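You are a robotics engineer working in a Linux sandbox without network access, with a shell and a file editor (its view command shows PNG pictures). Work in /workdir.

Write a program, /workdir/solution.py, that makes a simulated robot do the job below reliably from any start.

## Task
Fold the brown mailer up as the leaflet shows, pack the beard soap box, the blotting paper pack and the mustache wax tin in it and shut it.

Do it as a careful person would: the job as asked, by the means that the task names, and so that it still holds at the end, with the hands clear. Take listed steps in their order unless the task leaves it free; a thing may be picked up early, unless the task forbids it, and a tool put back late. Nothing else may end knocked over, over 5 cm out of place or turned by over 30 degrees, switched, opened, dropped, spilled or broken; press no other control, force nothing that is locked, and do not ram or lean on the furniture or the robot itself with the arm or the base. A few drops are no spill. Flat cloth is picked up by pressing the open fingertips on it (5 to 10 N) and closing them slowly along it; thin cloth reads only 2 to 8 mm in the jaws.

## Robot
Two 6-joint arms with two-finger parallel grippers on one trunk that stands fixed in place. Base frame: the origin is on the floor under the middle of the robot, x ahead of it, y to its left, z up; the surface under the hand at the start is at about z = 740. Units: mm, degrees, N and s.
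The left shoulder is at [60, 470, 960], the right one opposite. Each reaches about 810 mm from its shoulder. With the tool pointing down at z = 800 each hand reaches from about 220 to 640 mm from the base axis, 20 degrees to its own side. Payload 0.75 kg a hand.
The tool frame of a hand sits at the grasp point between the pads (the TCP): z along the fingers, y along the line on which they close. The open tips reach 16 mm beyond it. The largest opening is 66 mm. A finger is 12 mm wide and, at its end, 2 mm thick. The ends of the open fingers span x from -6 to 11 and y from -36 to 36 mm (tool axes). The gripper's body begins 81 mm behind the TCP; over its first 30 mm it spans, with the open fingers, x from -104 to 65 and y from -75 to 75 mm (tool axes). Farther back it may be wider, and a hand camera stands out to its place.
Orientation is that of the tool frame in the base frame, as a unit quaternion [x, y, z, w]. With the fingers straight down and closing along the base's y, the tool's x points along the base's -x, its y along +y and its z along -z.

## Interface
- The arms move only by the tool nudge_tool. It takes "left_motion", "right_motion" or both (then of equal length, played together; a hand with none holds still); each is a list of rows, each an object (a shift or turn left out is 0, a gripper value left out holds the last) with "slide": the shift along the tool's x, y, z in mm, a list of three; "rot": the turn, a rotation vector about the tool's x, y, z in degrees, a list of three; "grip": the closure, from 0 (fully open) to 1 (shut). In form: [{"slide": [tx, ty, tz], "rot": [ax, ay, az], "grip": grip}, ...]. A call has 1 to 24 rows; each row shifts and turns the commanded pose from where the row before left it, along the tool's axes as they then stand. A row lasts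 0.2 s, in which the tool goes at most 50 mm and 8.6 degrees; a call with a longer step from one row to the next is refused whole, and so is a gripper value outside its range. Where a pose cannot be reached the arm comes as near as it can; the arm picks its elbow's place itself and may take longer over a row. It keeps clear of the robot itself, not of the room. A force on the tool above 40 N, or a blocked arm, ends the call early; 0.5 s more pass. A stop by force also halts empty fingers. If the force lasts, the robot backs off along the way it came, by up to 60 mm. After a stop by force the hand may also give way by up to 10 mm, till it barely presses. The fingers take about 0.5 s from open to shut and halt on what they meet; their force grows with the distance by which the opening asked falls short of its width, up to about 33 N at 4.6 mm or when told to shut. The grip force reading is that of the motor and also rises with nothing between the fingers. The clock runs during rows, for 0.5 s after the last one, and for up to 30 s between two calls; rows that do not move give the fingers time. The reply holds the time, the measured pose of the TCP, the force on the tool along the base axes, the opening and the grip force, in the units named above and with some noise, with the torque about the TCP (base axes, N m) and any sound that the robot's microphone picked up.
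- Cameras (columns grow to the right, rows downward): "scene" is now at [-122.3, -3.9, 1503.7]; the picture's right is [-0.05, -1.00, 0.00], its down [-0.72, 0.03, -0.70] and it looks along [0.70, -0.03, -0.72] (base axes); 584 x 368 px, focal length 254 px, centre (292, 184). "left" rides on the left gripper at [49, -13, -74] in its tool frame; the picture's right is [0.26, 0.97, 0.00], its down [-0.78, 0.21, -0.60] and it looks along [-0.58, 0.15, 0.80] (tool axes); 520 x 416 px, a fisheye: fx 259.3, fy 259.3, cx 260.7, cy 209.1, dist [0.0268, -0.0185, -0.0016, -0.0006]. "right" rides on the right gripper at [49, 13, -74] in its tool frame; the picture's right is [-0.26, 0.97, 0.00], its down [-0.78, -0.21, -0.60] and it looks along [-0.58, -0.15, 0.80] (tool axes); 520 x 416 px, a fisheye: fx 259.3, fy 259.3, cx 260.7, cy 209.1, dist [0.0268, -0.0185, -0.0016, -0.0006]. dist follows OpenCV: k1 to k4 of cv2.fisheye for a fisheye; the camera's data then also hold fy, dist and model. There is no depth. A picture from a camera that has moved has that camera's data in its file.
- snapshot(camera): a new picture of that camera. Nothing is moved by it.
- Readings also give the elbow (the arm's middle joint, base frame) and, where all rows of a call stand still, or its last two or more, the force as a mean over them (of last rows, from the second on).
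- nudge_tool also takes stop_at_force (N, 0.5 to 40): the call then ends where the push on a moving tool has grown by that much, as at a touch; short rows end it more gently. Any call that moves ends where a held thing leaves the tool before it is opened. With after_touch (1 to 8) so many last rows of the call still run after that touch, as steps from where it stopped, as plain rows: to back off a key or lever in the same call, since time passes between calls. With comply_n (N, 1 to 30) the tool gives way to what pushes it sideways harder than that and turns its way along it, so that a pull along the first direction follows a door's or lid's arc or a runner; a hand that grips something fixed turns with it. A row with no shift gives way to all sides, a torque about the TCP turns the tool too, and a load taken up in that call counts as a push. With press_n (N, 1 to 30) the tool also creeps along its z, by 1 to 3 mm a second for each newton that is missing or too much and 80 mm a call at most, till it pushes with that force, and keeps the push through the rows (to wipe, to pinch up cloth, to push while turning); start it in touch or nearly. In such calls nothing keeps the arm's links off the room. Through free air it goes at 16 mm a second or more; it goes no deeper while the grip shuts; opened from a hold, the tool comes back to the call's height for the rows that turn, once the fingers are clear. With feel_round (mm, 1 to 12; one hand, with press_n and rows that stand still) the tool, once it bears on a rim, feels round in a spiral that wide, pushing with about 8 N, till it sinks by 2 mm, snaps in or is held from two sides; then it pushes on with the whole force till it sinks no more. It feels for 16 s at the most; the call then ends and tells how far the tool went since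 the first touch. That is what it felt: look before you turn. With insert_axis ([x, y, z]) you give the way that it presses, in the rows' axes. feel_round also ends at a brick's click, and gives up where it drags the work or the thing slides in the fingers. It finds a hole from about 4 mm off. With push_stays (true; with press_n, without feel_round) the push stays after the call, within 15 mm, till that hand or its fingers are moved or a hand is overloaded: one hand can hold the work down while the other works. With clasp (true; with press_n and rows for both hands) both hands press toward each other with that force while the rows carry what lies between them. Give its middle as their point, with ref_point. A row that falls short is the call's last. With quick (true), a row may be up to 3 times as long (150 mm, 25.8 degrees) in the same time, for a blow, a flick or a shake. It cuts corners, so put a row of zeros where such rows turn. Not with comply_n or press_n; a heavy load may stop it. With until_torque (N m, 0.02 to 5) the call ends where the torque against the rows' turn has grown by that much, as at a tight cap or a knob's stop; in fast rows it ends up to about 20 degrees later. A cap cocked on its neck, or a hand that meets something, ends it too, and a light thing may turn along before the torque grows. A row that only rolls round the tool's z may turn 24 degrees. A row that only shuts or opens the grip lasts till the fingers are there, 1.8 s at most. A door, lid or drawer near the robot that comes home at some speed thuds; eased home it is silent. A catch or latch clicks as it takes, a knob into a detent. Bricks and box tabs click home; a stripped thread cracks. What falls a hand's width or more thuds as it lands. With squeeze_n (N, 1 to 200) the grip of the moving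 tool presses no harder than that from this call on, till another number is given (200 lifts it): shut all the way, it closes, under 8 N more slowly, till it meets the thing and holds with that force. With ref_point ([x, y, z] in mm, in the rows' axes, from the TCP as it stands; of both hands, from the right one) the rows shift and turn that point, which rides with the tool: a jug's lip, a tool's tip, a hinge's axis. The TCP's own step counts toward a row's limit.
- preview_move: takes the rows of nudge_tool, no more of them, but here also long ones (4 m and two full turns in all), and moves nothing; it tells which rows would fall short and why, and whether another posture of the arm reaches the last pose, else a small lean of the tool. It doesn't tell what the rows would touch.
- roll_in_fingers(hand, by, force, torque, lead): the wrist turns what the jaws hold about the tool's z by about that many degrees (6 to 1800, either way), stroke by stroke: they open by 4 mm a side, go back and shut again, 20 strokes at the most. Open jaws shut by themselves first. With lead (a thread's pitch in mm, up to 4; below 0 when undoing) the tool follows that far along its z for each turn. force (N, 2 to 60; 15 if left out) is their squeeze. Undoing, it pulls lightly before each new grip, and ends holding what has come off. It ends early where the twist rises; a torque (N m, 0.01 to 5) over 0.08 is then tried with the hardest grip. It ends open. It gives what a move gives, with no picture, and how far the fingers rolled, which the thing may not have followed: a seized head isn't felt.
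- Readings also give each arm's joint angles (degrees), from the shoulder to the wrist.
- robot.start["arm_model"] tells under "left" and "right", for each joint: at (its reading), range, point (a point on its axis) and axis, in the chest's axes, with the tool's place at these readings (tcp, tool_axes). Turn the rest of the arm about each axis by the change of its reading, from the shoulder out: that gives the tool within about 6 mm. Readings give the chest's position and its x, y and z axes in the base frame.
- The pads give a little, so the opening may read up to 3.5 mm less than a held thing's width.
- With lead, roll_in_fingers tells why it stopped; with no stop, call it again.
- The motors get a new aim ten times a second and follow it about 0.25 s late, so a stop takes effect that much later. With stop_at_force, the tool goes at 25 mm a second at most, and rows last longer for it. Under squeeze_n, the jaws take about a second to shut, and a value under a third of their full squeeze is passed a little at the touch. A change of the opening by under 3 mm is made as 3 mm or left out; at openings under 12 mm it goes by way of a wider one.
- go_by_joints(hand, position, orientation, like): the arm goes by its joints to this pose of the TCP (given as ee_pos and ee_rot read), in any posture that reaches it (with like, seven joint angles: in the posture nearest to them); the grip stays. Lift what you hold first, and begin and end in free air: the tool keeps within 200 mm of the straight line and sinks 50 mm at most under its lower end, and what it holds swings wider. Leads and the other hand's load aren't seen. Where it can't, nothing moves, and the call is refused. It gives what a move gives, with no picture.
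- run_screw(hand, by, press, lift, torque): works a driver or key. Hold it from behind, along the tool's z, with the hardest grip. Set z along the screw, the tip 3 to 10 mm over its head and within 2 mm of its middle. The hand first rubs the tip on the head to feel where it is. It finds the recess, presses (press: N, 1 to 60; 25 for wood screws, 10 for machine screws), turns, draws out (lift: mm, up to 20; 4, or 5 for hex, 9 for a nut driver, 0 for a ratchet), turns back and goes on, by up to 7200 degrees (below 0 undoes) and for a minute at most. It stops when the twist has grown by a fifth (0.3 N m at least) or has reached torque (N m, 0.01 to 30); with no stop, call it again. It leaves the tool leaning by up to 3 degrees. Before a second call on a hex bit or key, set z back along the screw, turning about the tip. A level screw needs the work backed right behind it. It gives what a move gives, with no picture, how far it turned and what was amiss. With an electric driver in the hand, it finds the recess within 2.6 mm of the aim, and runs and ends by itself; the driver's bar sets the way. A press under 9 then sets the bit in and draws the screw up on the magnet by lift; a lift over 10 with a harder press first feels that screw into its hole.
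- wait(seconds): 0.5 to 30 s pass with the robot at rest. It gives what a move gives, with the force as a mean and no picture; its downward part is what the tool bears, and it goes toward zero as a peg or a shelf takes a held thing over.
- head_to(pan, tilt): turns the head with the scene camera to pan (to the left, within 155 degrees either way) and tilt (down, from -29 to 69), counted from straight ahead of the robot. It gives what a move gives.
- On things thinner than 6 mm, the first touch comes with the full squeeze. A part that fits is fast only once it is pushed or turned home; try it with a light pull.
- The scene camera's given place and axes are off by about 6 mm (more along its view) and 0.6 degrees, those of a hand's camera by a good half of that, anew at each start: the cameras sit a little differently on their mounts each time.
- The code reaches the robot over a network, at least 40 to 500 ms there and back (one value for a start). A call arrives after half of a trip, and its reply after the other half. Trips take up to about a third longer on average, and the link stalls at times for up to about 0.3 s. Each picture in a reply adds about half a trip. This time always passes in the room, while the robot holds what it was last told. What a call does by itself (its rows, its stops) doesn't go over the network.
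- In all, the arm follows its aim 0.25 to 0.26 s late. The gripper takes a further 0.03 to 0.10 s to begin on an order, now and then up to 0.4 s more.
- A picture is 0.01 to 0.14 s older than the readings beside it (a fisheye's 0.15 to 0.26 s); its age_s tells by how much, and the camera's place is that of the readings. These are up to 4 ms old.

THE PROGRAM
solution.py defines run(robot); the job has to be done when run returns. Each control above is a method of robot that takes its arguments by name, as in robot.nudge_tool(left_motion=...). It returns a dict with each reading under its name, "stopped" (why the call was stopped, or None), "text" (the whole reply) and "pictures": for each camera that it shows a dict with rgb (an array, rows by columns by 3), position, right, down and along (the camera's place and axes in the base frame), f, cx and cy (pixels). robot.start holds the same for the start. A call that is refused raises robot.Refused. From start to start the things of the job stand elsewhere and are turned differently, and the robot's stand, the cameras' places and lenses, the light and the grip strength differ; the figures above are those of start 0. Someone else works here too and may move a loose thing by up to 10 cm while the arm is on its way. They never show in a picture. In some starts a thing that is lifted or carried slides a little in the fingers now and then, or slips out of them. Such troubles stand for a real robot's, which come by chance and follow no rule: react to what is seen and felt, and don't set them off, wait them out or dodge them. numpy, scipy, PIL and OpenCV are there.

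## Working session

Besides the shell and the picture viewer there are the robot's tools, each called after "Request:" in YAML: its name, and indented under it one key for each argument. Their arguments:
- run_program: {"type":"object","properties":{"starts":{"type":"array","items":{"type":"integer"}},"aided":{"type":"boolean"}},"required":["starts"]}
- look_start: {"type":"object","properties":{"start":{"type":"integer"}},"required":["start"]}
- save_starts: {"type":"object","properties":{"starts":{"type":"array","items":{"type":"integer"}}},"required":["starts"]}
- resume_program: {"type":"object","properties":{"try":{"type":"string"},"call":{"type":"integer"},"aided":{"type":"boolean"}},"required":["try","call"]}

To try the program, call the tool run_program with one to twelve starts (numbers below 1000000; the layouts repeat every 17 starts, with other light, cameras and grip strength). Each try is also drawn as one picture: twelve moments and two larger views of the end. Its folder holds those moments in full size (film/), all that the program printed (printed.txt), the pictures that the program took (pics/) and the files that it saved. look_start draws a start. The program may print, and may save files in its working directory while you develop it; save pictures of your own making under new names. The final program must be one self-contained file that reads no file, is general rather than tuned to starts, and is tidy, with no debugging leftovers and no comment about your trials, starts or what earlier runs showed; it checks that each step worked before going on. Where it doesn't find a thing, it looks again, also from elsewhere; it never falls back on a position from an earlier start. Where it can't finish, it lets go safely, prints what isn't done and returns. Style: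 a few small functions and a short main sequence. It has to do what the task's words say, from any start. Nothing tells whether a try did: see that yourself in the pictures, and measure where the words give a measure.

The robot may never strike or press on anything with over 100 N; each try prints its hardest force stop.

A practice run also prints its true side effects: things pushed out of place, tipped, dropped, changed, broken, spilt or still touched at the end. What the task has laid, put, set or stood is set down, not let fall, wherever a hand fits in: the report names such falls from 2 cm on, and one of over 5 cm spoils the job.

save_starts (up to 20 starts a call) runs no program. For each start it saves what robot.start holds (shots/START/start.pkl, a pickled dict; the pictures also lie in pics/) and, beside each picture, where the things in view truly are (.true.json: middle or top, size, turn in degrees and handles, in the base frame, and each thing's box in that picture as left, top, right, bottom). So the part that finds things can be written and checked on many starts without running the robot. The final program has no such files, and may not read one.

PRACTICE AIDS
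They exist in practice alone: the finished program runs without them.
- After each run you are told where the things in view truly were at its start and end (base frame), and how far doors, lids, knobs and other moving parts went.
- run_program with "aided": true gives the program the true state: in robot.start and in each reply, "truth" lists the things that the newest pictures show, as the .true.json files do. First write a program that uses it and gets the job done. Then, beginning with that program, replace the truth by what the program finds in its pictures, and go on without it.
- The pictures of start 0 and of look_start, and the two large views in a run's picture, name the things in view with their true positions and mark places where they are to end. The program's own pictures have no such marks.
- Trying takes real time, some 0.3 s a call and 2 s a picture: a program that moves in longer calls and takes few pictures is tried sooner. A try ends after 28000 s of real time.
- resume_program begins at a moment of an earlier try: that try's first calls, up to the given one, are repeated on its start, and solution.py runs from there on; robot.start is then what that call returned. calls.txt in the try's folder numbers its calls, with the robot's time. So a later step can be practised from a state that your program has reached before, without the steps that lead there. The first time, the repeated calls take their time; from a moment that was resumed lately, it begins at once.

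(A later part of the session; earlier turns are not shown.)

```bash
cd /workdir; cat src/85_pack.py src/88_main.py; echo -----; cat dev/rec.py dev/full.py dev/build.py dev/sv.py
```

```text
# ---------------------------------------------------------------- picking and placing

SLOT = {SOAP: 49, TIN: -49, PAPER: 0}
GRASP_HEIGHT, TILT = 5.0, 15.0
HAND_BOXES = np.array([[(-14, -46, -15), (16, 46, 17)], [(-29, -62, -72), (31, 62, -15)], [(-116, -78, -230), (71, 78, -68)]])


def look_for(rig, camera, name):
    picture = rig.picture(camera)
    thing = find_thing(picture, rig.belief.camera(camera, picture), name)
    report(rig, camera, name, thing)
    return thing


def locate(rig, name):
    """Look for a thing from the head, then from each hand over several parts of the table."""
    thing = look_for(rig, "scene", name)
    for x, y in ((380, 400), (480, 260), (340, 200)):
        for hand, s in SIDE.items():
            if thing is None:
                rig.swing(hand, at(attitude(180), (x, y * s, 1000), OPENING))
                thing = look_for(rig, hand, name) or look_for(rig, "scene", name)
                rig.swing(hand, post(hand))
    if thing is None:
        raise Unfinished(f"the {name} is nowhere to be seen")
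    return thing


def bearing(hand, point):
    x, y = (point - shoulder(hand))[:2]
    return np.degrees(np.arctan2(y, x))


def grasp_way(thing, heading, tilt, gap=OPENING):
    return at(attitude(heading, tilt, heading + 180), thing.place + GRASP_HEIGHT * UP, gap)


def choose_grasp(rig, thing, tilts):
    """The hand, heading and tilt that reach a thing across its width with the most room."""
    poses = fold(rig.belief.angles())
    card = np.concatenate([apply(rig.belief.box() @ poses[n], EDGE_POINT[EDGE_PANEL == k]) for k, n in enumerate(NAMES)])
    ledge = [(175, y, 825) for y in range(-600, 600, 10)]
    obstacles = np.concatenate([card[card[:, 2] > TABLE + 6], ledge])
    headings = range(0, 360, 15) if thing.name == TIN else (thing.heading, thing.heading + 180)
    options = []
    for hand in SIDE:
        for heading in headings:
            for tilt in tilts:
                ways = [grasp_way(thing, heading, tilt).shifted(z * UP) for z in (0, 35, 70, 120)]
                inside = [apply(inv(way.tool), obstacles)[:, None] for way in ways]
                if all(room(hand, way.tool) > 0 for way in ways[:3]) and not any(
                        np.all((p > HAND_BOXES[:, 0]) & (p < HAND_BOXES[:, 1]), 2).any() for p in inside):
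                    twist = (SIDE[hand] * (heading - bearing(hand, thing.place))) % 360
                    score = min(room(hand, ways[0].tool), 8) - abs(tilt - TILT) - abs(twist - 70) / 20 + SIDE[hand] * thing.place[1] / 10
                    options.append((score, hand, heading, tilt))
    if not options:
        raise Unfinished(f"no hand gets at the {thing.name}")
    return max(options)[1:]


def pick(rig, thing, hand, heading, tilt):
    """Hover, look again and take hold. Returns the thing as it lay and the heading of the hand, or None."""
    arm = rig.arms[hand]
    rig.hands[hand].swing(grasp_way(thing, heading, tilt).shifted(150 * UP))
    for height in (70, 35):
        rig.go(hand, grasp_way(thing, heading, tilt).shifted(height * UP), step=25)
        seen = look_for(rig, hand, thing.name)
        turned = 0 if seen is None or thing.name == TIN else (seen.heading - heading + 90) % 180 - 90
        if seen is None or np.linalg.norm(seen.place - thing.place) > 30 or abs(turned) > 20:
            raise Unfinished(f"the {thing.name} is not where it was")
        thing, heading = seen, heading + turned
    way = grasp_way(thing, heading, tilt)
    rig.go(hand, way.shifted(8 * UP), step=10)
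    rig.settle(hand, 1.5)
    rig.go(hand, way, step=5)
    rig.grip(hand, 0)
    rig.carrying = True
    rig.go(hand, arm.way.shifted(30 * UP), step=10)
    check_hold(arm, thing)
    return thing, heading


def check_hold(arm, thing):
    if abs(arm.gap - thing.size[1] + 1) > 6:
        raise Unfinished(f"the {thing.name} is not in the fingers")


def carry(rig, hand, start, end, point, tilt):
    """Move a held thing level to a point, and there turn the hand to a heading the way that the wrist can go."""
    origin = apply(rig.arms[hand].way.tool, TIP)
    first, last = (start - bearing(hand, origin)) % 360, (end - bearing(hand, point)) % 360
    stages = [(place, first) for place in np.linspace(origin, point, 4)[1:]]
    stages += [(point, twist) for twist in np.linspace(first, last, 2 + int(abs(last - first) / 20))[1:]]
    headings = [bearing(hand, place) + twist for place, twist in stages]
    rig.go(hand, *[at(attitude(h, tilt, h + 180), place) for h, (place, _) in zip(headings, stages)])


def set_down(rig, hand, way, thing):
    """Lower a held thing until it stands, and let go."""
    arm = rig.arms[hand]
    rig.go(hand, way.shifted(12 * UP), step=10)
    rig.settle(hand, 1.5)
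    check_hold(arm, thing)
    rig.feel(hand, way.shifted(8 * UP), 3.0, reach=20, step=1.2)
    say('down', thing.name, arm.tip() - apply(way.tool, TIP), arm.gap, arm.force)
    rig.go(hand, arm.way.shifted(1 * UP))
    rig.carrying = False
    rig.grip(hand, thing.size[1] + 6)
    rig.go(hand, arm.way.shifted(-25 * arm.way.tool[:3, 2]), step=6)


def put_in(rig, hand, thing, heading):
    """Carry a held thing over the side wall and set it in its place, the hand leaning away from the wall."""
    hand, slot = rig.hands[hand], SLOT[thing.name] * SIDE[hand]
    lean = 16 * np.sign(slot)
    stance = 0, np.hypot(TILT, lean), np.degrees(np.arctan2(-lean, -TILT))
    level, gate = GRASP_HEIGHT + CARD / 2, apply(rig.belief.box(), (-40, 310 * hand.side, 35))
    carry(rig, hand.name, heading, rig.belief.place()[2], gate, TILT)
    over = [hand.way(np.array([-6, v, z]), (0, TILT, 180)) for v, z in ((175, 35), (150, 85), (slot - 1.5 * lean, 85))]
    hand.go(*over, step=20)
    check_hold(hand.arm, thing)
    rig.look(hand.name)
    hand.go(hand.way(np.array([0, slot - lean, 60]), stance))
    set_down(rig, hand.name, hand.way(np.array([2, slot, level]), stance), thing)
    hand.go(hand.way(np.array([-6, slot - 1.5 * lean, 90]), stance, hand.arm.way.gap))
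    hand.leave((-15, 60, 80))


def out_of_the_way(rig, place):
    """Whether a thing there is clear of the hands' work and of the blank on its way to the bench."""
    stages = np.linspace(rig.belief.place(), NEAR, 6)
    swept = np.concatenate([apply(box_at(stage), EDGE_POINT) for stage in stages])
    return abs(place[1]) > 335 and np.linalg.norm((swept - place)[:, :2], axis=1).min() > 50


def park(rig, thing, others):
    """Set a thing down beside the work, turned so that it is easy to take again."""
    hand, heading, tilt = choose_grasp(rig, thing, (15, 5, 25, 35, -15, -25, -35))
    thing, heading = pick(rig, thing, hand, heading, tilt)
    places = [np.array([x, y * SIDE[hand], TABLE]) for x in range(300, 541, 20) for y in range(365, 486, 30)]
    place = min(places, key=lambda p: np.linalg.norm(p - thing.place) + 1000 * (not out_of_the_way(rig, p))
                + 10 * sum(max(0, 100 - np.linalg.norm(p - other.place)) for other in others))
    twist = (SIDE[hand] * (heading - bearing(hand, thing.place))) % 360
    end = bearing(hand, place) + SIDE[hand] * np.clip(twist, 50, 310)
    carry(rig, hand, heading, end, place + 35 * UP, tilt)
    set_down(rig, hand, at(attitude(end, tilt, end + 180), place + GRASP_HEIGHT * UP), thing)
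    rig.hands[hand].leave((0, 0, 110))


def in_the_way(rig):
    things = [locate(rig, name) for name in SIZE]
    return [t for t in things if not out_of_the_way(rig, t.place)], things


def clear_bench(rig):
    near, things = in_the_way(rig)
    for thing in near:
        park(rig, thing, [t for t in things if t is not thing])
        things = [locate(rig, name) if name == thing.name else t for name, t in zip(SIZE, things)]


def pack(rig, name):
    thing = locate(rig, name)
    hand, heading, tilt = choose_grasp(rig, thing, [TILT])
    put_in(rig, hand, *pick(rig, thing, hand, heading, tilt))


# ---------------------------------------------------------------- the job

def withdraw(rig):
    """Both hands let go and stand back, the one that holds the mailer last."""
    rig.carrying = False
    for hand in sorted(rig.hands.values(), key=lambda hand: hand.way_out is not None):
        if hand.busy:
            hand.leave()


def achieve(rig, aim, step, done, tries=3):
    """Do a step and look, until it shows to be done."""
    if skip(rig, aim): return
    for _ in range(tries):
        try:
            step()
        except Unfinished as trouble:
            print(f"{aim}: {trouble}")
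        withdraw(rig)
        survey(rig)
        mark(rig, aim, '')
        if done():
            return
    raise Unfinished(f"could not {aim}")


def folded(rig, least, *hinges):
    return lambda: all(rig.belief.angles()[name] > least for name in hinges)


def bring_to(rig, place):
    achieve(rig, f"bring the blank to {place[0]}", lambda: drag(rig, place), lambda: rig.belief.near(place, 12, 5), 4)


def fold_up(rig):
    left, right = rig.hands.values()
    bring_to(rig, NEAR)
    achieve(rig, "lift the lid", lambda: lift_lid(left, right), folded(rig, 15, "back"))
    bring_to(rig, BENCH)
    achieve(rig, "raise the front wall", lambda: fold_front(left, right), folded(rig, 80, "front"))
    achieve(rig, "raise the back wall", lambda: fold_back(left, right), folded(rig, 80, "back"))
    for hand, holder in ((right, left), (left, right)):
        achieve(rig, f"fold in the {hand.name} ears", lambda: fold_ears(hand, holder),
                folded(rig, 65, f"{hand.name} front ear", f"{hand.name} back ear"))
    for hand, holder in ((left, right), (right, left)):
        achieve(rig, f"roll the {hand.name} wall", lambda: fold_side(hand, holder), folded(rig, 60, f"{hand.name} top"), 1)
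        achieve(rig, f"seat the {hand.name} wall", lambda: seat_side(hand), folded(rig, 84, f"{hand.name} top"), 2)


def shut(rig):
    left, right = rig.hands.values()
    achieve(rig, "fold the tuck flap", lambda: fold_tuck(left, right), folded(rig, 50, "tuck"))
    for hand, holder in ((left, right), (right, left)):
        achieve(rig, f"fold the {hand.name} wing", lambda: fold_wing(hand, holder), folded(rig, 85, f"{hand.name} wing"))
    achieve(rig, "shut the lid", lambda: shut_lid(left, right), folded(rig, 85, "lid"), 1)


def job(rig):
    if not skip(rig, 'cal'):
        calibrate(rig)
        for hand in SIDE:
            rig.swing(hand, post(hand))
        mark(rig, 'cal')
    achieve(rig, "clear the bench", lambda: clear_bench(rig), lambda: not in_the_way(rig)[0], 5)
    fold_up(rig)
    for name in SOAP, TIN, PAPER:
        achieve(rig, f"pack the {name}", lambda: pack(rig, name), lambda: packed(rig, name), 4)
    shut(rig)


-----
import pickle as _pk, traceback as _tb
np.set_printoptions(precision=1,suppress=True,linewidth=170)
class Rec:
    def __init__(s,robot):
        s._r=robot; s.start=robot.start; s.Refused=robot.Refused; s.log=[]; s.n=0; s.truth={}; s._add('start',{},robot.start)
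    def _add(s,m,kw,r):
        d={k:v for k,v in r.items() if k not in('pictures',)}
        d['pictures']={}
        for c,p in r.get('pictures',{}).items():
            d['pictures'][c]={k:v for k,v in p.items() if k!='rgb'}
            d['pictures'][c]['png']=cv2.imencode('.png',p['rgb'])[1].tobytes()
        s.log.append((m,kw,d)); s.last=r
    def note(s,tag,**kw): s.log.append(('note',dict(tag=tag,call=s.n,**kw),{}))
    def __getattr__(s,m):
        f=getattr(s._r,m)
        def g(**kw):
            r=f(**kw); s.n+=1; s._add(m,kw,r)
            for l in r.get('text','').split('\n'):
                if 'click' in l or 'thud' in l or 'sound' in l or 'crack' in l: say('SOUND',l[:120])
            return r
        return g
REC=[None]
def note(tag,**kw): REC[0].note(tag,**kw)
_upd=Belief.update
def _update(s,name,picture,*a,**k):
    x0,c0=s.x.copy(),s.cov.copy(); r=_upd(s,name,picture,*a,**k); note('fit',name=name,x0=x0,cov0=c0,x=s.x.copy(),share=r,args=a,edges=s.edges); return r
Belief.update=_update
_mv=Rig.move
def _move(s,paths,*a,**k):
    try: _mv(s,paths,*a,**k)
    finally:
        for h in paths:
            A=s.arms[h]; note('moved',h=h,want=A.way.tool,tool=A.tool(),q=A.q.copy(),qd=s.belief.joints(h,A.way.tool),qc=inverse(h,A.command),heading=A.heading.copy(),trim=A.trim.copy(),force=A.way.force,ft=s.reply[h+'_ft_force'],box=s.belief.box())
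Rig.move=_move
def say(*a): note('say',text=' '.join(str(x) for x in a))
def short(n): return n[13:].replace('lid wing','wing').replace('wall top','top').replace(' wall','').replace(' flap','')
def truth(rig,cam='scene',tag=''):
    R=REC[0]; T=[]
    for c in cam.split():
        t=rig.robot.snapshot(camera=c).get('truth') or []; T+=t.get('things',t) if isinstance(t,dict) else t
    d={short(t['name']):t['now'] for t in T if 'now' in t}; b=[(*t['centre'],wrap(t['yaw']+90),t['tilt']) for t in T if t['name']=='brown mailer'][:1]
    bel=rig.belief.angles(); sh=lambda k:k.replace('left ','L').replace('right ','R').replace(' ear','E')
    note('state',label=tag,angles={**bel,**d},box=pose(rz(b[0][3]),np.add(b[0][:3],(0,0,.4))) if b else rig.belief.box(),**{h:(a.tool(),a.gap) for h,a in rig.arms.items()})
    say('T',tag,' '.join(f'{sh(k)} {d[k]:.0f}'+(f'({bel[k]:.0f})' if abs(bel[k]-d[k])>2.5 and SHOW_BELIEF else '') for k in HINGES if k in d and (abs(d[k])>1.5 or SHOW_BELIEF and abs(bel[k])>3)),'| box',*[f'{v:.0f}' for v in (b[0] if b else ())],'bel',rig.belief.x[Belief.BOX][[0,1,5]],'F',*[np.round(a.force).astype(int) for a in rig.arms.values()]); return d
SHOW_BELIEF=False
def where(rig,h,finger=0,tag=''):
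    A=rig.arms[h]; B=inv(rig.belief.box())
    say(tag,h,'tip',apply(B,A.tip(finger)),'want',apply(B@A.way.tool,TIP+(0,finger*A.way.gap/2,0)),'gap',A.gap,'F',rig.reply[h+'_ft_force'],[l for l in rig.reply['text'].split('\n') if 'sound' in l or 'hear' in l])
def checkpoint(rig,name):
    import base64
    st=dict(x=rig.belief.x,cov=rig.belief.cov,arms={h:{k:(v.__dict__ if k=='way' else v) for k,v in a.__dict__.items() if k!='belief'} for h,a in rig.arms.items()},extra={k:v for k,v in rig.__dict__.items() if k not in('robot','belief','arms','reply','seen')})
    note('checkpoint',name=name,state=_pk.dumps(st))
def restore(rig):
    st=_pk.loads(STATE); rig.belief.x,rig.belief.cov=st['x'],st['cov']; rig.__dict__.update(st['extra']); rig.reply=rig.robot.start
    for h,d in st['arms'].items():
        w=d.pop('way'); rig.arms[h].__dict__.update(d); rig.arms[h].way=Way(w['tool'],w['gap'],w['force'])
def run(robot):
    REC[0]=r=Rec(robot)
    try: main(r)
    except Exception as e: say('ERR',[f'{f.name}:{f.lineno}' for f in _tb.extract_tb(e.__traceback__)][1:],repr(e)[:200])
    finally: _pk.dump(r.log,open('log.pkl','wb'))
def now(rig,*names):
    t=rig.robot.last.get('truth') or []; d={short(x['name']):x['now'] for x in t if 'now' in x}; return [d.get(n) for n in names]
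def survey(rig,*cams):
    """stand-in: hinge angles from the truth, the pose from the pictures"""
    names=('scene',*cams); P=[]; d={}
    for c in names:
        r=rig.robot.snapshot(camera=c); P.append(Picture(r['pictures'][c])); d.update({short(t['name']):t['now'] for t in r['truth'] if 'now' in t})
        b=[t for t in r['truth'] if t['name']=='brown mailer']
        if b: box=b[0]
    note('survey',angles=dict(d),prior=rig.belief.angles(),box=box,x=rig.belief.x.copy(),cov=rig.belief.cov.copy(),names=names)
    rig.belief.expect(d,0.3)
    if np.hypot(*(rig.belief.x[Belief.BOX][:2]-box['centre'][:2]))>8: rig.belief.x[Belief.BOX][:2]=box['centre'][:2]; rig.belief.x[53]=wrap(box['yaw']+90); say('JUMPED')
    say('shares',*[round(rig.belief.update(c,p,(7,4,3,2) if c=='scene' else (12,7,4,3)),2) for c,p in zip(names,P)])
def watch(hand,holder):
    w=hand.arm.way; B=inv(hand.rig.belief.box()); want=apply(B@w.tool,TIP)*hand.mirror
    say(*['-' if a is None else f'{a:.0f}' for a in now(hand.rig,*WATCH)],'| want',want.round().astype(int),'off',hand.tip()-want,'gap',round(hand.arm.gap),'F',(hand.arm.force*hand.mirror).round().astype(int),holder.arm.force.round().astype(int))
def true_things(rig): return {t['name']:t for t in (rig.robot.last.get('truth') or []) if t['name'] in SIZE}
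def report(rig,camera,name,thing):
    t=true_things(rig).get(name)
    if thing is None: say('see',camera,name[:5],None)
    elif t and VERBOSE: say('see',camera,name[:5],'err',thing.place[:2]-t['centre'][:2],round((thing.heading-t['yaw']+90)%180-90)*(name!=TIN),'miss',round(thing.miss,1),'!'*(thing.size!=SIZE[name]))
def things(rig):
    b=[t for t in rig.robot.last.get('truth') or [] if t['name']=='brown mailer']; B=inv(pose(rz(b[0]['yaw']+90),b[0]['centre']) if b else rig.belief.box())
    say('things',*[f"{n[:5]} {apply(B,t['centre']).round()} yaw {(t['yaw']+np.degrees(np.arctan2(B[1,0],B[0,0]))+90)%180-90:.0f} tilt {t['tilt']}" for n,t in true_things(rig).items()])
VERBOSE=True

# ---- context 7
WATCH=[]
def print(*a): say('PRINT',*a)
_skipping=[None]
def skip(rig,aim):
    if _skipping[0] is None: _skipping[0]=RESUME is not None
    if _skipping[0]:
        if aim==RESUME: _skipping[0]=False
        return True
    if aim==globals().get('STOP'): raise KeyError('stop')
    return False
TRUTH={}
def mark(rig,label,cam='scene'):
    if cam: rig.robot.snapshot(camera=cam)
    for t in rig.robot.last.get('truth') or []: TRUTH[t['name']]=t
    d={short(n):t['now'] for n,t in TRUTH.items() if 'now' in t}; b=TRUTH.get('brown mailer'); bel=rig.belief.angles()
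    box=pose(rz(b['yaw']+90),np.add(b['centre'],(0,0,.4))) if b else rig.belief.box()
    note('state',label=label,angles={**bel,**d},belief=bel,place=rig.belief.place(),box=box,clicks=rig.clicks,things={n:TRUTH[n] for n in SIZE if n in TRUTH},**{h:(a.tool(),a.gap) for h,a in rig.arms.items()})
    say('T',label); checkpoint(rig,label)
def checkpoint(rig,name):
    st=dict(x=rig.belief.x,cov=rig.belief.cov,arms={h:{k:(v.__dict__ if k=='way' else v) for k,v in a.__dict__.items() if k!='belief'} for h,a in rig.arms.items()},
      hands={h:dict(busy=a.busy,way_out=a.way_out) for h,a in rig.hands.items()},extra={k:v for k,v in rig.__dict__.items() if k not in('robot','belief','arms','reply','seen','hands')})
    note('checkpoint',name=name,state=_pk.dumps(st))
_restore=restore
def restore(rig):
    _restore(rig)
    for h,d in _pk.loads(STATE).get('hands',{}).items(): rig.hands[h].__dict__.update(d)
def _shots(rig,names):
    P=[]
    for c in names:
        r=rig.robot.snapshot(camera=c); P.append(Picture(r['pictures'][c]))
        for t in r.get('truth') or []: TRUTH[t['name']]=t
    return P
def survey(rig):
    """stand-in: hinge angles from the truth, the pose from the pictures"""
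    names=['scene']+[h for h,H in rig.hands.items() if not H.busy]; P=_shots(rig,names); B=rig.belief
    d={short(n):t['now'] for n,t in TRUTH.items() if 'now' in t and n in FRESH(rig,len(names))}; b=TRUTH['brown mailer']; true=np.array([*b['centre'][:2],wrap(b['yaw']+90)])
    note('survey',angles=dict(d),prior=B.angles(),true=true,things={n:TRUTH[n] for n in SIZE if n in TRUTH},x=B.x.copy(),cov=B.cov.copy(),names=names)
    B.expect(d,0.3); B.loosen(5,2)
    if not hasattr(rig,'bias'): rig.bias=B.place()-true
    if not B.near(true+rig.bias,6,3): B.x[B.PLACE]=true+rig.bias
    say('shares',*[round(B.update(c,p,(7,4,3,2) if c=='scene' else (12,7,4,3)),2) for c,p in zip(names,P)],'err',B.place()-true-rig.bias)
def FRESH(rig,n): return {t['name'] for m,kw,r in rig.robot.log[-n:] for t in r.get('truth') or []}
def packed(rig,name):
    p=apply(inv(rig.belief.box()),TRUTH[name]['centre']); return abs(p[0])<55 and abs(p[1])<85
def main(robot):
    rig=Rig(robot)
    if STATE: restore(rig)
    job(rig)
VERBOSE=False
"""build.py exp.py [run start checkpoint]: make solution.py for an experiment; prints what resume_program needs"""
import sys,glob,pickle
s=''.join(open(f).read() for f in sorted(glob.glob('/workdir/src/[0-8]*.py')))
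s+=open('/workdir/dev/rec.py').read()+'\n'+open(sys.argv[1]).read()
if len(sys.argv)>2:
    d=glob.glob(f'/workdir/runs/{int(sys.argv[2]):03d}_start{sys.argv[3]}')[0]
    L=pickle.load(open(d+'/log.pkl','rb')); c=[kw for m,kw,r in L if m=='note' and kw['tag']=='checkpoint' and kw['name']==sys.argv[4]][int(sys.argv[5]) if len(sys.argv)>5 else -1]
    total=sum(m not in('note','start') for m,_,_ in L); lines=open(d+'/calls.txt').read().strip().split('\n'); last=int(lines[-1].split()[0])
    s+=f'\nSTATE={c["state"]!r}\nRESUME={sys.argv[4]!r}\n'; print('resume',d,'call',c['call']+last-total)
else: s+='\nSTATE=None\nRESUME=None\n'
compile(s,'solution.py','exec'); open('/workdir/solution.py','w').write(s)
"""sv.py run start [ids]: the real survey on logged pictures"""
exec(open('/workdir/dev/lib.py').read())
import time, multiprocessing as mp
sh=lambda k:k.replace('left ','L').replace('right ','R').replace('front ear','fe').replace('back ear','be').replace('outer','o').replace('inner','i').replace('top','t').replace('wing','w').replace('front','F').replace('back','B')
exec(os.environ.get('SET',''))
def old_goal(k,lab,A):
    if len(k['names'])<3: return {}
    G={'lift':dict(back=22,lid=5),'raise the f':{'front':90,'left front ear':-20,'right front ear':-20},'raise the b':{'back':88,'lid':A['lid'],'left back ear':-15,'right back ear':-15},
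      'fold in the r':{'back':88,'right front ear':90,'right back ear':90},'fold in the l':{'back':86,'left front ear':90,'left back ear':90},'roll the l':{'back':89,'left outer':90,'left top':88,'left inner':91,'left front ear':90,'left back ear':90},'seat':{'back':89,'lid':A['lid']}}
    return next((g for n,g in G.items() if lab.startswith(n)),{})
def one(a):
    run,st=a; S=surveys(run,st); out=[]; angles={n:0. for n in HINGES}; last=dict(angles); bias=None
    for i,(k,P,lab) in enumerate(S):
        B=Belief(); B.x,B.cov=k['x'].copy(),k['cov'].copy(); B.expect(angles,1)
        goal=k['goal'] if 'goal' in k else old_goal(k,lab,angles); last={**k['prior'],**k['angles']}
        if bias is None: bias=B.place()-k['true']
        t=time.time(); sh_=interpret(B,{c:Picture(p) for c,p in zip(k['names'],P)},goal); angles=B.angles(); f=dict(zip(HINGES,B.found[3:]))
        bad=[f"{sh(n)} {k['angles'][n]:.0f}:{f[n]:.0f}>{angles[n]:.0f}" for n in k['angles'] if abs(angles[n]-k['angles'][n])>5]
        e=B.place()-k['true']-bias
        if bad or min(sh_)<0.6 or np.abs(e).max()>2.5 or os.environ.get('ALL'): out.append(f"{st}/{i} {lab[:16]} {time.time()-t:.0f}s {np.round(sh_,2)} s{(B.found[:3]-k['true']-bias).round(0)} e{e.round(1)} "+' '.join(bad))
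    return f'{st}: {len(S)} surveys\n'+'\n'.join(out)
if __name__=='__main__':
    jobs=[(int(a.split('/')[0]),int(s)) for a in sys.argv[1:] for s in a.split('/')[1].split(',')]
    with mp.Pool(len(jobs)) as p: print('\n'.join(p.map(one,jobs)))
```

```bash
cd /workdir; cat dev/sum.py dev/ss dev/calls.py dev/lib.py; cat dev/df; sed -n 1,200p dev/dry.py | cut -c1-220
```

```text
"""sum.py run [start] [-v]: the true state after each step"""
import sys,glob,pickle,numpy as np
sh=lambda k:k.replace('left ','L').replace('right ','R').replace('front ear','fe').replace('back ear','be').replace('outer','o').replace('inner','i').replace('top','t').replace('wing','w').replace('front','F').replace('back','B')
for d in sorted(glob.glob(f'/workdir/runs/{int(sys.argv[1]):03d}_start{sys.argv[2] if len(sys.argv)>2 else "*"}')):
    L=pickle.load(open(d+'/log.pkl','rb')); s=int(d.split('start')[1]); out=[]; last={}; clicks=0
    for m,kw,r in L:
        if m!='note': continue
        if kw['tag']=='state':
            a=kw['angles']; ch=' '.join(f'{sh(k)}{v:.0f}' for k,v in a.items() if abs(v-last.get(k,0))>2.5); last.update({k:v for k,v in a.items() if abs(v-last.get(k,0))>2.5})
            b=kw['box']; lab=kw['label']; w=lab.split()
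            if 'pack' in lab:
                t=kw['things'].get(lab[9:]); p=np.linalg.inv(b)@[*t['centre'],1]; ch+=f' ({p[0]:.0f},{p[1]:.0f},{p[2]:.0f})'+(f" tilt{t['tilt']}" if t['tilt']>3 else '')
            if 'bring' in lab: ch+=f' ({b[0,3]:.0f},{b[1,3]:.0f},{np.degrees(np.arctan2(b[1,0],b[0,0])):.0f})'
            if kw['clicks']>clicks: ch+=f" c{kw['clicks']-clicks}"; clicks=kw['clicks']
            out.append(f"{w[0]}: {ch}" if ch else w[0])
        if kw['tag']=='say' and kw['text'].startswith(('PRINT','ERR','view')): out.append('**'+kw['text'][:150]+'**')
    print(f'{s} (L{s%17}):',' | '.join(out))
#!/bin/bash
python3 /workdir/dev/show.py "$@" | sed 's/np.float64//g'
"""calls.py run start 'text of a say' before after: the calls round a say"""
import sys,pickle,glob,numpy as np
np.set_printoptions(precision=1,suppress=True,linewidth=170)
L=pickle.load(open(glob.glob(f'/workdir/runs/{int(sys.argv[1]):03d}_start{sys.argv[2]}')[0]+'/log.pkl','rb'))
i=[k for k,(m,kw,r) in enumerate(L) if m=='note' and kw['tag']=='say' and sys.argv[3] in kw['text']][int(sys.argv[6]) if len(sys.argv)>6 else 0]
idx=[k for k,(m,kw,r) in enumerate(L) if m!='note']; j=np.searchsorted(idx,i)
for n in range(j-int(sys.argv[4]),j+int(sys.argv[5])):
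    m,kw,r=L[idx[n]]; hs=[h for h in('left','right') if h+'_motion' in kw]
    print(n,m[:5],*[f"{h[0]}{len(kw[h+'_motion'])}" for h in hs],*([f"| {np.array(r[h+'_ee_pos'])} F{np.array(r[h+'_ft_force']).round().astype(int)} g{r[h+'_finger_gap']:.0f}" for h in('left','right')] if 'left_ee_pos' in r else []),(r.get('stopped') or '')[:60],r.get('heard',''))
import glob,pickle,json,sys,os
for _f in sorted(glob.glob('/workdir/src/[0-8]*.py')): exec(compile(open(_f).read(),_f,'exec'))
sys.path.insert(0,'/workdir/dev')
from lib0 import sheet,load,pics
def overlay(p,edges=None,camera=None,angles=None,s=2):
    im=cv2.resize(p['rgb'],None,fx=s,fy=s,interpolation=cv2.INTER_CUBIC)
    if camera is not None:
        P=Picture(p); poses=fold(angles)
        for n in NAMES:
            o=np.array(PANELS[n][3],float); o=np.vstack([np.linspace(a,b,8) for a,b in zip(o,np.roll(o,-1,0))])
            c=apply(inv(camera)@poses[n],np.c_[o,np.zeros(len(o))]); q=(P.project(c)+.5)*s-.5
            if c[:,2].min()>5: cv2.polylines(im,[(q*4).astype(np.int32)],True,(0,120,255),1,cv2.LINE_AA,2)
    if edges is not None:
        for a,g,h in zip(edges['at'],edges['agree'],edges['hidden']):
            cv2.circle(im,tuple((((a+.5)*s-.5)*4).astype(int)),5,(0,255,0) if g else (120,120,120) if h else (255,0,0),-1,cv2.LINE_AA,2)
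    return im
TRUE=np.load('/workdir/dev/true_poses.npy')
def mpose(x,y,yaw): return pose(rz(yaw),[x,y,TABLE+CARD/2])
def true_pose(st): x,y,a=TRUE[st%17]; return mpose(x,y,a+90)
def rpose(r,h): return pose(Rotation.from_quat(r[h+'_ee_rot']).as_matrix(),r[h+'_ee_pos'])
def plot(series,path='/tmp/a.png',cols=3,size=(420,300)):
    """series: list of (title,[(x,y),...])"""
    ims=[]
    for title,cs in series:
        im=np.full((size[1],size[0],3),255,np.uint8); X=np.concatenate([c[0] for c in cs]); Y=np.concatenate([c[1] for c in cs])
        x0,x1,y0,y1=X.min(),X.max()+1e-9,Y.min(),Y.max()+1e-9
        f=lambda x,y:(int(45+(x-x0)/(x1-x0)*(size[0]-60)),int(size[1]-25-(y-y0)/(y1-y0)*(size[1]-55)))
        for t in np.linspace(0,1,5):
            x,y=x0+t*(x1-x0),y0+t*(y1-y0); cv2.line(im,f(x,y0),f(x,y1),(225,225,225)); cv2.line(im,f(x0,y),f(x1,y),(225,225,225))
            cv2.putText(im,f'{x:.3g}',(f(x,y0)[0]-15,size[1]-8),0,.35,(0,0,0)); cv2.putText(im,f'{y:.3g}',(2,f(x0,y)[1]),0,.35,(0,0,0))
        for (x,y),col in zip(cs,[(0,0,200),(200,0,0),(0,150,0),(200,120,0),(150,0,150),(0,150,150)]*3):
            pts=[f(a,b) for a,b in zip(x,y)]; cv2.polylines(im,[np.array(pts)],False,col,1,cv2.LINE_AA)
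            for p in pts: cv2.circle(im,p,2,col,-1)
        ims.append(im)
    sheet(ims,path,cols,labels=[s[0] for s in series])
def surveys(run,st):
    """the logged surveys: note, pictures, the label of the state that follows"""
    L=load(run,st); out=[]
    for i,(m,kw,r) in enumerate(L):
        if m=='note' and kw['tag']=='survey':
            P=[p for m2,_,r2 in L[i-len(kw['names']):i] for p in r2['pictures'].values()]
            lab=next((k['label'] for m2,k,_ in L[i:] if m2=='note' and k['tag']=='state'),'')
            out.append((kw,P,lab))
    return out
#!/bin/bash
sed 's/[lr]:\(tip\|f\)[+-]\/\([LR]\(front ear\|back ear\|inner\|top\|outer\|wing\)\|front\|back\|lid\|tuck\|floor\) [0-9]*@[0-9]*,\? \?//g' | grep -v '^ *$'
"""Dry run: a fake robot that follows the waypoints, with clearances to the card, table, platform and other hand."""
exec(open('/workdir/dev/lib.py').read())
from scipy.spatial import ConvexHull,cKDTree
from scipy.ndimage import distance_transform_edt as edt
def bx(x,y,z): return np.array([(a,b,c) for a in x for b in y for c in z],float)
FING=np.array([(x,y,16.5) for x in(-1.5,7.5) for y in(0,2)]+[(-25,y,-43) for y in(0,25)]+[(19,0,-30),(19,21,-30),(27,1,-50),(27,25,-50)]+[(x,y,-72) for x in(-19,19) for y in(6.5,25)],float)
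def hulls(hand,gap):
    s=SIDE[hand]
    return {'f+':FING+(0,gap/2,0),'f-':(FING+(0,gap/2,0))*(1,-1,1),'rail':bx((-17,17),(-74,74),(-72,-97)),'d405':bx((-112,-65),(-35,35),(-97,-137)),
      'motor':bx((-65,12),(-20,20),(-97,-135)),'eye':bx((43,67),(-13*s-12,-13*s+12),(-70,-94)),'stalk':bx((17,45),(-13*s-6,-13*s+6),(-80,-97)),'wrist':bx((-35,35),(-35,35),(-135,-230))}
def surf(V,d):
    H=ConvexHull(V); out=[]
    for t in V[H.simplices]:
        n=int(max(np.linalg.norm(t-np.roll(t,1,0),axis=1))/d)+1
        out+=[t[0]+(t[1]-t[0])*i/n+(t[2]-t[0])*j/n for i in range(n+1) for j in range(n+1-i)]
    out=np.array(out); _,k=np.unique(np.round(out/d*1.3),axis=0,return_index=True); return np.vstack([out[k],V])
_C={}
def cloud(hand,gap):
    key=(hand,round(gap))
    if key not in _C:
        d={}
        for n,V in hulls(hand,round(gap)).items():
            p=surf(V,2.5 if n[0]=='f' else 5)
            if n[0]=='f': d['tip'+n[1]]=p[p[:,2]>6]; d[n]=p[p[:,2]<=6]
            else: d[n]=p
        _C[key]=(list(d),np.vstack(list(d.values())),np.concatenate([[k]*len(p) for k,p in enumerate(d.values())]))
    return _C[key]
def _sd(n):
    m=np.zeros((1000,1200),np.uint8); cv2.fillPoly(m,[np.round((np.array(PANELS[n][3])+(300,250))*16).astype(np.int32)],1,shift=3); return (edt(m==0)/2).astype(np.float32)
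SD={n:_sd(n) for n in NAMES}
def panel_dist(n,T,P):
    p=apply(inv(T),P); c=np.round((p[:,:2]+(300,250))*2).astype(int); cc=np.clip(c,0,(1199,999))
    return np.hypot(SD[n][cc[:,1],cc[:,0]]+np.abs(c-cc).sum(1)/2,np.maximum(np.abs(p[:,2])-CARD/2,0))
def clearances(state,hand):
    """{(part, thing): distance}"""
    tool,gap=state[hand]; names,P,lab=cloud(hand,gap); P=apply(tool,P); out={}
    def add(thing,d):
        if d.min()<30:
            for k in np.unique(lab[d<30]): out[names[k],thing]=d[lab==k].min()
    poses=fold(state['angles'])
    for n in NAMES:
        T=state['box']@poses[n]
        if n!='floor' and abs(T[2,2]-1)<1e-4 and abs(T[2,3]-741.4)<.5: continue
        add(n,panel_dist(n,T,P))
    add('table',P[:,2]-TABLE); add('platform',np.hypot(np.maximum(P[:,0]-175,0),np.maximum(np.abs(P[:,2]-825)-9,0)))
    add('leaflet',(590+.68*(P[:,2]-740)-P[:,0])*.83)
    t2,g2=state[OTHER[hand]]
    if np.linalg.norm(t2[:3,3]-tool[:3,3])<420:
        d=cKDTree(apply(t2,cloud(OTHER[hand],g2)[1][::3])).query(P,distance_upper_bound=45)[0]; add('other+25',d-25)
    return out
def draw(state,az=200,el=30,size=(400,330),scale=0.85,centre=(0,0,70)):
    R=ry(el)@rz(-az); B=inv(state['box']); faces=[]
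    poses=fold(state['angles'])
    for n in NAMES:
        o=np.array(PANELS[n][3],float); T=poses[n]; faces.append((apply(T,np.c_[o,0*o[:,0]]),np.array([205,160,105]),T[:3,2],-500 if abs(T[2,2]-1)<1e-3 and abs(T[2,3])<.5 else 0))
    for h in SIDE:
        tool,gap=state[h]
        for V in hulls(h,gap).values():
            V=apply(B@tool,V); H=ConvexHull(V)
            for t,e in zip(V[H.simplices],H.equations):
                if (R@e[:3])[0]>0: faces.append((t,np.array([90,110,170] if h=='left' else [90,160,110]),e[:3],0))
    im=np.full((size[1],size[0],3),250,np.uint8); zb=np.full(im.shape[:2],-1e9); yy,xx=np.mgrid[:size[1],:size[0]]
    for V,col,n,bias in faces:
        p=(V-centre)@R.T; q=np.c_[size[0]/2+p[:,1]*scale,size[1]/2-p[:,2]*scale]; nn=R@n
        if abs(nn[0])<1e-3: nn[0]=1e-3
        m=np.zeros(im.shape[:2],np.uint8); pts=[np.round(q*4).astype(np.int32)]; cv2.fillPoly(m,pts,1,shift=2)
        if len(V)>3: cv2.polylines(m,pts,True,2,1,shift=2)
        w=np.nonzero(m); dep=np.clip(p[0,0]-(nn[1]*(xx[w]-q[0,0])-nn[2]*(yy[w]-q[0,1]))/scale/nn[0],p[:,0].min(),p[:,0].max()); ok=dep>zb[w]
        w=(w[0][ok],w[1][ok]); zb[w]=dep[ok]; im[w]=(col*(0.65+0.35*abs(n@unit([-.3,.5,.8]))))[None]*np.where(m[w]==2,.5,1)[:,None]
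    return im
class Dry(Rig):
    def __init__(s,box=(300,0,0),angles={}):
        s.belief=Belief(); s.belief.x[s.belief.BOX]=box[0],box[1],0,0,0,box[2]; s.belief.expect(angles,1); s.states=[]; s.label=''; s.base='floor'
        s.arms={h:Arm(h,s.belief,s._reply({k:post(k) for k in SIDE})) for h in SIDE}; s.hands={h:Hand(s,h) for h in SIDE}; s.carrying=False
    def _reply(s,ways):
        r={}
        for h,w in ways.items(): r.update({h+'_ee_rot':Rotation.from_matrix(w.tool[:3,:3]).as_quat(),h+'_ee_pos':w.tool[:3,3],h+'_finger_gap':w.gap,h+'_ft_force':[0,0,0]})
        return r
    def move(s,paths,step=20):
        for ways in zip(*paths.values()):
            starts=[s.arms[h].way for h in paths]; n=max(s.row_count(a,b,8) for a,b in zip(starts,ways)); a0=s.belief.angles(); a1=dict(a0)
            for w in ways: a1.update(getattr(w,'angles',{})); s.base=getattr(w,'base',s.base)
            for t in np.arange(1,n+1)/n:
                for h,a,b in zip(paths,starts,ways): s.arms[h].way=a.toward(b,t)
                s.states.append(dict(label=s.label,moving=list(paths),end=t==1,angles=(A:={k:a0[k]+(a1[k]-a0[k])*t for k in a0}),box=s.belief.box()@inv(fold(A)[s.base]),**{h:(s.arms[h].way.tool,s.arms[h].way.gap) for h i
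            s.belief.expect(a1,1)
        s.take(s._reply({h:s.arms[h].way for h in SIDE}))
    def settle(s,*a,**k): pass
    def press(s,*a,**k): pass
    def pause(s,t): pass
    clicks=0
    def grip(s,hand,gap): s.clicks+=1; s.go(hand,s.arms[hand].way.shifted(0*UP,gap)); s.arms[hand].gap=max(gap,2.8); return max(gap,2.8)
    def look(s,*a,**k): return 1
    def feel(s,hand,way,force,direction=-UP,*a,**k):
        s.go(hand,way); return way
    def report(s,limit=8,only=None):
        for label in dict.fromkeys(st['label'] for st in s.states):
            if only and not any(label.startswith(o) for o in only): continue
            worst={}; Q={h:[] for h in SIDE}
            for i,st in enumerate(s.states):
                if st['label']!=label: continue
                for h in SIDE:
                    q=inverse(h,st[h][0]); w=np.linalg.norm(apply(st[h][0],(0,0,-HAND))-shoulder(h))
                    if h in st['moving']: Q[h].append([w,*q])
                    for (part,thing),d in clearances(st,h).items():
                        k=(h[0]+':'+part,thing)
                        if d<(22 if thing in('platform','leaflet') else limit) and d<worst.get(k,(99,))[0]-.01: worst[k]=(d,i)
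            ids=[i for i,st in enumerate(s.states) if st['label']==label]
            txt=f'{label} [{ids[0]}-{ids[-1]}]'
            for h,q in Q.items():
                if q: q=np.array(q); txt+=f' {h[0]}: reach {q[:,0].max():.0f} j2 {q[:,2].max():.0f} roll {q[:,4].min():.0f}..{q[:,4].max():.0f} bend {q[:,5].min():.0f}..{q[:,5].max():.0f} twist {q[:,6].min():.0f}..{q[:,6
            print(txt); w=[f'{k[0]}/{k[1].replace("left ","L").replace("right ","R")} {d:.0f}@{i}' for k,(d,i) in worst.items() if not(k[1] in('table','floor') and d>-1.5 and ('tip' in k[0] or d>2 and ':f' in k[0]))]
            if w: print('    ',', '.join(w))
    def show(s,ids,views=((200,30),),cols=4,**k): sheet([draw(s.states[i],a,e,**k) for a,e in views for i in ids],cols=cols,labels=list(ids)*len(views))
_last=[None]; _spot=Hand.spot; _way=Hand.way
def _spot2(s,panel,point,angles): _last[0]=dict(angles,base='floor'); return _spot(s,panel,point,angles)
Hand.spot=_spot2
def _way2(s,*a,**k):
    w=_way(s,*a,**k)
    if _last[0] is not None: w.base=_last[0].pop('base'); w.angles={n.replace('left',s.name):v for n,v in _last[0].items()}; _last[0]=None
    return w
Hand.way=_way2
def mark(rig,label,*a,**k): rig.label=f'{label}#{len(rig.states)}'
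def say(*a): pass
def survey(rig,*a,**k): rig.base='floor'
def now(*a): return []
def joint_margin(hand,tool):
    q=inverse(hand,tool); w=np.linalg.norm(apply(tool,(0,0,-HAND))-shoulder(hand))
    return min((590-w)/2,2*(66-q[1]),q[4]-20,170-abs(q[3]),170-abs(q[5]),(170-q[2]))
def search(rig,ids,hand,points,headings=range(-180,180,15),leans=(0,15,25,35,45),towards=(45,60,75,90,105,120,135),gap=0,top=8,skip=('tip',)):
    """the best stances for a hand that stands still through these states"""
    H=Hand(rig,hand); out=[]
    for p in points:
        for hd in headings:
            for ln in leans:
                for tw in (towards if ln else (90,)):
                    w=_way(H,np.array([*p,1.4][:3],float),(hd,ln,tw),gap); jm=joint_margin(hand,w.tool)
                    if jm<0: continue
                    worst=(14,'')
                    for i in ids:
                        st=dict(rig.states[i]); st[hand]=(w.tool,gap)
                        for (part,thing),d in clearances(st,hand).items():
                            if thing in('table','floor') and part[:-1] in('tip','f'): d=14 if d>1 or part[0]=='t' else 0
                            if thing=='other+25': d+=10
                            if d<worst[0]: worst=(d,f'{part}/{thing}@{i}')
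                        if worst[0]<1: break
                    out.append((round(min(worst[0],jm/1.5),1),round(jm),tuple(p),(hd,ln,tw),worst[1]))
    for o in sorted(out,key=lambda o:(-o[0],-o[1]))[:top]: print(*o)
def _score(a):
    H,states,stance,panel,gap,finger,other=_S[0],_S[1],a,*_S[2:]
    out=[]
    for angles,point in states:
        w=_way(H,np.array(point,float),stance,gap,finger); jm=joint_margin(H.name,w.tool)/1.5
        if jm<0: out.append((jm,'joints')); continue
        st=dict(angles={**H.rig.belief.angles(),**angles},box=H.rig.belief.box()); st[H.name]=(w.tool,gap); st[OTHER[H.name]]=other
        worst=(min(14,jm),'joints' if jm<14 else '')
        for (part,thing),d in clearances(st,H.name).items():
            if part[:-1]=='tip' and thing in panel: continue
            if part[:-1]=='f' and thing in panel: d=5*d+3
            if thing=='other+25': d+=10
            if d<worst[0]: worst=(d,f'{part}/{thing}')
        out.append(worst)
    return out
_S=[]
def stances(H,states,panel,gap=0,finger=0,headings=range(-180,180,20),leans=(25,40,55),towards=(60,75,90,105,120),top=6):
    """states: (angles, tip point). Prints the best constant stances and the best that change evenly."""
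    import multiprocessing as mp, itertools
    O=H.rig.arms[OTHER[H.name]].way; _S[:]=H,states,panel,gap,finger,(O.tool,O.gap)
    G=list(itertools.product(headings,leans,towards))
    with mp.Pool(os.cpu_count()) as p: R=p.map(_score,G,8)
    D=np.array([[d for d,_ in r] for r in R]); G=np.array(G,float)
    for k in np.argsort(-D.min(1)-.01*D.mean(1))[:top]: print('const',G[k],D[k].round(0),R[k][D[k].argmin()][1])
    n=len(states); tree=cKDTree(G); res=[]
    for i in np.nonzero(D[:,0]>4)[0]:
        js=np.nonzero((D[:,-1]>4)&(np.abs(G-G[i])<=(80,30,45)).all(1))[0]
        if len(js):
            d=np.array([D[tree.query(G[i]+(G[js]-G[i])*t/(n-1))[1],t] for t in range(n)]).T; sc=d.min(1)+.05*d.mean(1)-.004*np.abs(G[js]-G[i]).sum(1); b=sc.argmax(); res.append((sc[b],G[i],G[js[b]],d[b].round(0)))
    for r in sorted(res,key=lambda r:-r[0])[:top]: print('even',*r[1:])
def watch(*a): pass
PLACES={SOAP:(407,363,-117),PAPER:(553,312,105),TIN:(384,-289,0)}
def look_for(rig,camera,name): x,y,h=PLACES[name]; return Sighting(name,SIZE[name],(x,y,TABLE),h)
def check_hold(arm,thing): arm.way.gap=thing.size[1]
def skip(*a): return False
def packed(*a): return True
WATCH=[]
folded=lambda *a:lambda:True
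def truth(*a): pass
def things(*a): pass
_put=put_in
def put_in(rig,hand,thing,heading):
    global at
    _at=at; at=lambda rot,point,gap=0.0,*a,**k:_at(rot,point,gap or thing.size[1],*a,**k)
    try: return _put(rig,hand,thing,heading)
    finally: at=_at

_sd=set_down
def set_down(rig,hand,way,thing):
    p=apply(way.tool,TIP); y=way.tool[:3,1]; PLACES[thing.name]=(p[0],p[1],np.degrees(np.arctan2(y[1],y[0]))+90); return _sd(rig,hand,way,thing)
_leave=Hand.leave
def _leave2(s,*a):
```

```bash
cd /workdir; for s in 19 27 37; do dev/ss 45 $s | awk '/T bring the blank to 278/{f=1} f{print} /T lift the lid/{if(f)exit}' | cut -c1-150; echo; done
```

```text
[27] T bring the blank to 278
[30] shares 0.96 0.95 0.92 err [0.4 0.7 0.3]
[30] T bring the blank to 278
[32] shares 0.94 0.94 err [0.8 0.5 0.2]
[33] 0 -0 -0 | want [181 104   2] off [-1.9 -1.2  1.2] gap 66 F [14  2 -2] [-8 -6 17]
[33] 17 15 12 | want [163 104  75] off [-4.2  0.4  1. ] gap 66 F [11  2  1] [-8 -7 18]
[33] 2 1 -1 | want [185 106  25] off [-1.2  0.4  0.4] gap 66 F [-3  3  1] [ 0 -1 15]
[33] 2 1 -1 | want [181 104   2] off [-2.6 -2.3  2.1] gap 66 F [14  1 -1] [-8 -6 18]
[33] 33 37 14 | want [111 104 122] off [-7.7 -3.3 -0.9] gap 66 F [ 6  0 -1] [-3 -3 16]
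[33] 9 14 0 | want [171 129  77] off [-1.6 -1.   0.3] gap 66 F [-3  2  0] [ 1  0 14]
[36] shares 0.94 0.91 0.83 err [ 0.3  0.5 -0. ]
[36] T lift the lid

[27] T bring the blank to 278
[30] shares 0.96 0.79 0.9 err [ 2.9 -1.4 -0.7]
[30] T bring the blank to 278
[32] shares 0.95 0.8 err [ 2.1 -0.8 -0.7]
[33] 0 -0 -0 | want [181 104   3] off [-1.2 -2.9  0.7] gap 66 F [16  1 -1] [-5 -4 18]
[33] 13 21 12 | want [163 104  76] off [-4.6 -1.8  0.5] gap 66 F [10  2  0] [-5 -3 16]
[33] 0 6 0 | want [185 106  26] off [ 0.2 -2.6 -1.4] gap 66 F [0 1 0] [-1  0 17]
[33] -0 6 -0 | want [181 104   3] off [-3.5 -3.   0.5] gap 66 F [14  2  0] [-8 -6 17]
[33] 39 34 10 | want [111 104 123] off [-14.7  -7.8  -3.6] gap 66 F [ 4 -4 -2] [-3 -3 16]
[33] 12 13 1 | want [171 129  78] off [-0.9 -0.  -2.3] gap 66 F [-3  2  1] [-1  0 15]
[36] shares 0.96 0.71 0.82 err [ 3.  -1.  -0.4]
[36] T lift the lid

[27] T bring the blank to 278
[30] shares 0.92 0.92 0.93 err [-0.2 -0.7 -0.2]
[30] T bring the blank to 278
[32] shares 0.89 0.9 err [-0.1 -0.5 -0.4]
[33] 0 -0 -0 | want [181 104   3] off [-1.5  1.4  0.5] gap 66 F [12  3 -2] [-9 -8 18]
[33] 14 18 14 | want [163 104  75] off [-3.9  1.6  0. ] gap 66 F [10  4  0] [-9 -7 18]
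[33] 0 4 0 | want [185 106  26] off [-0.4 -0.9  1.2] gap 66 F [-3  3  1] [-2  0 14]
[33] -0 4 0 | want [181 104   3] off [-2.1 -0.5  0.8] gap 66 F [13  3 -1] [-7 -6 16]
[33] 36 33 13 | want [111 104 123] off [-5.9 -5.4  0. ] gap 66 F [ 5 -1 -1] [-4 -1 14]
[33] 10 12 0 | want [171 129  78] off [ 0.5 -0.9  0.9] gap 66 F [-2  2  0] [ 1  2 14]
[36] shares 0.85 0.77 0.88 err [-0.9 -0.5  0.2]
[36] T lift the lid
```

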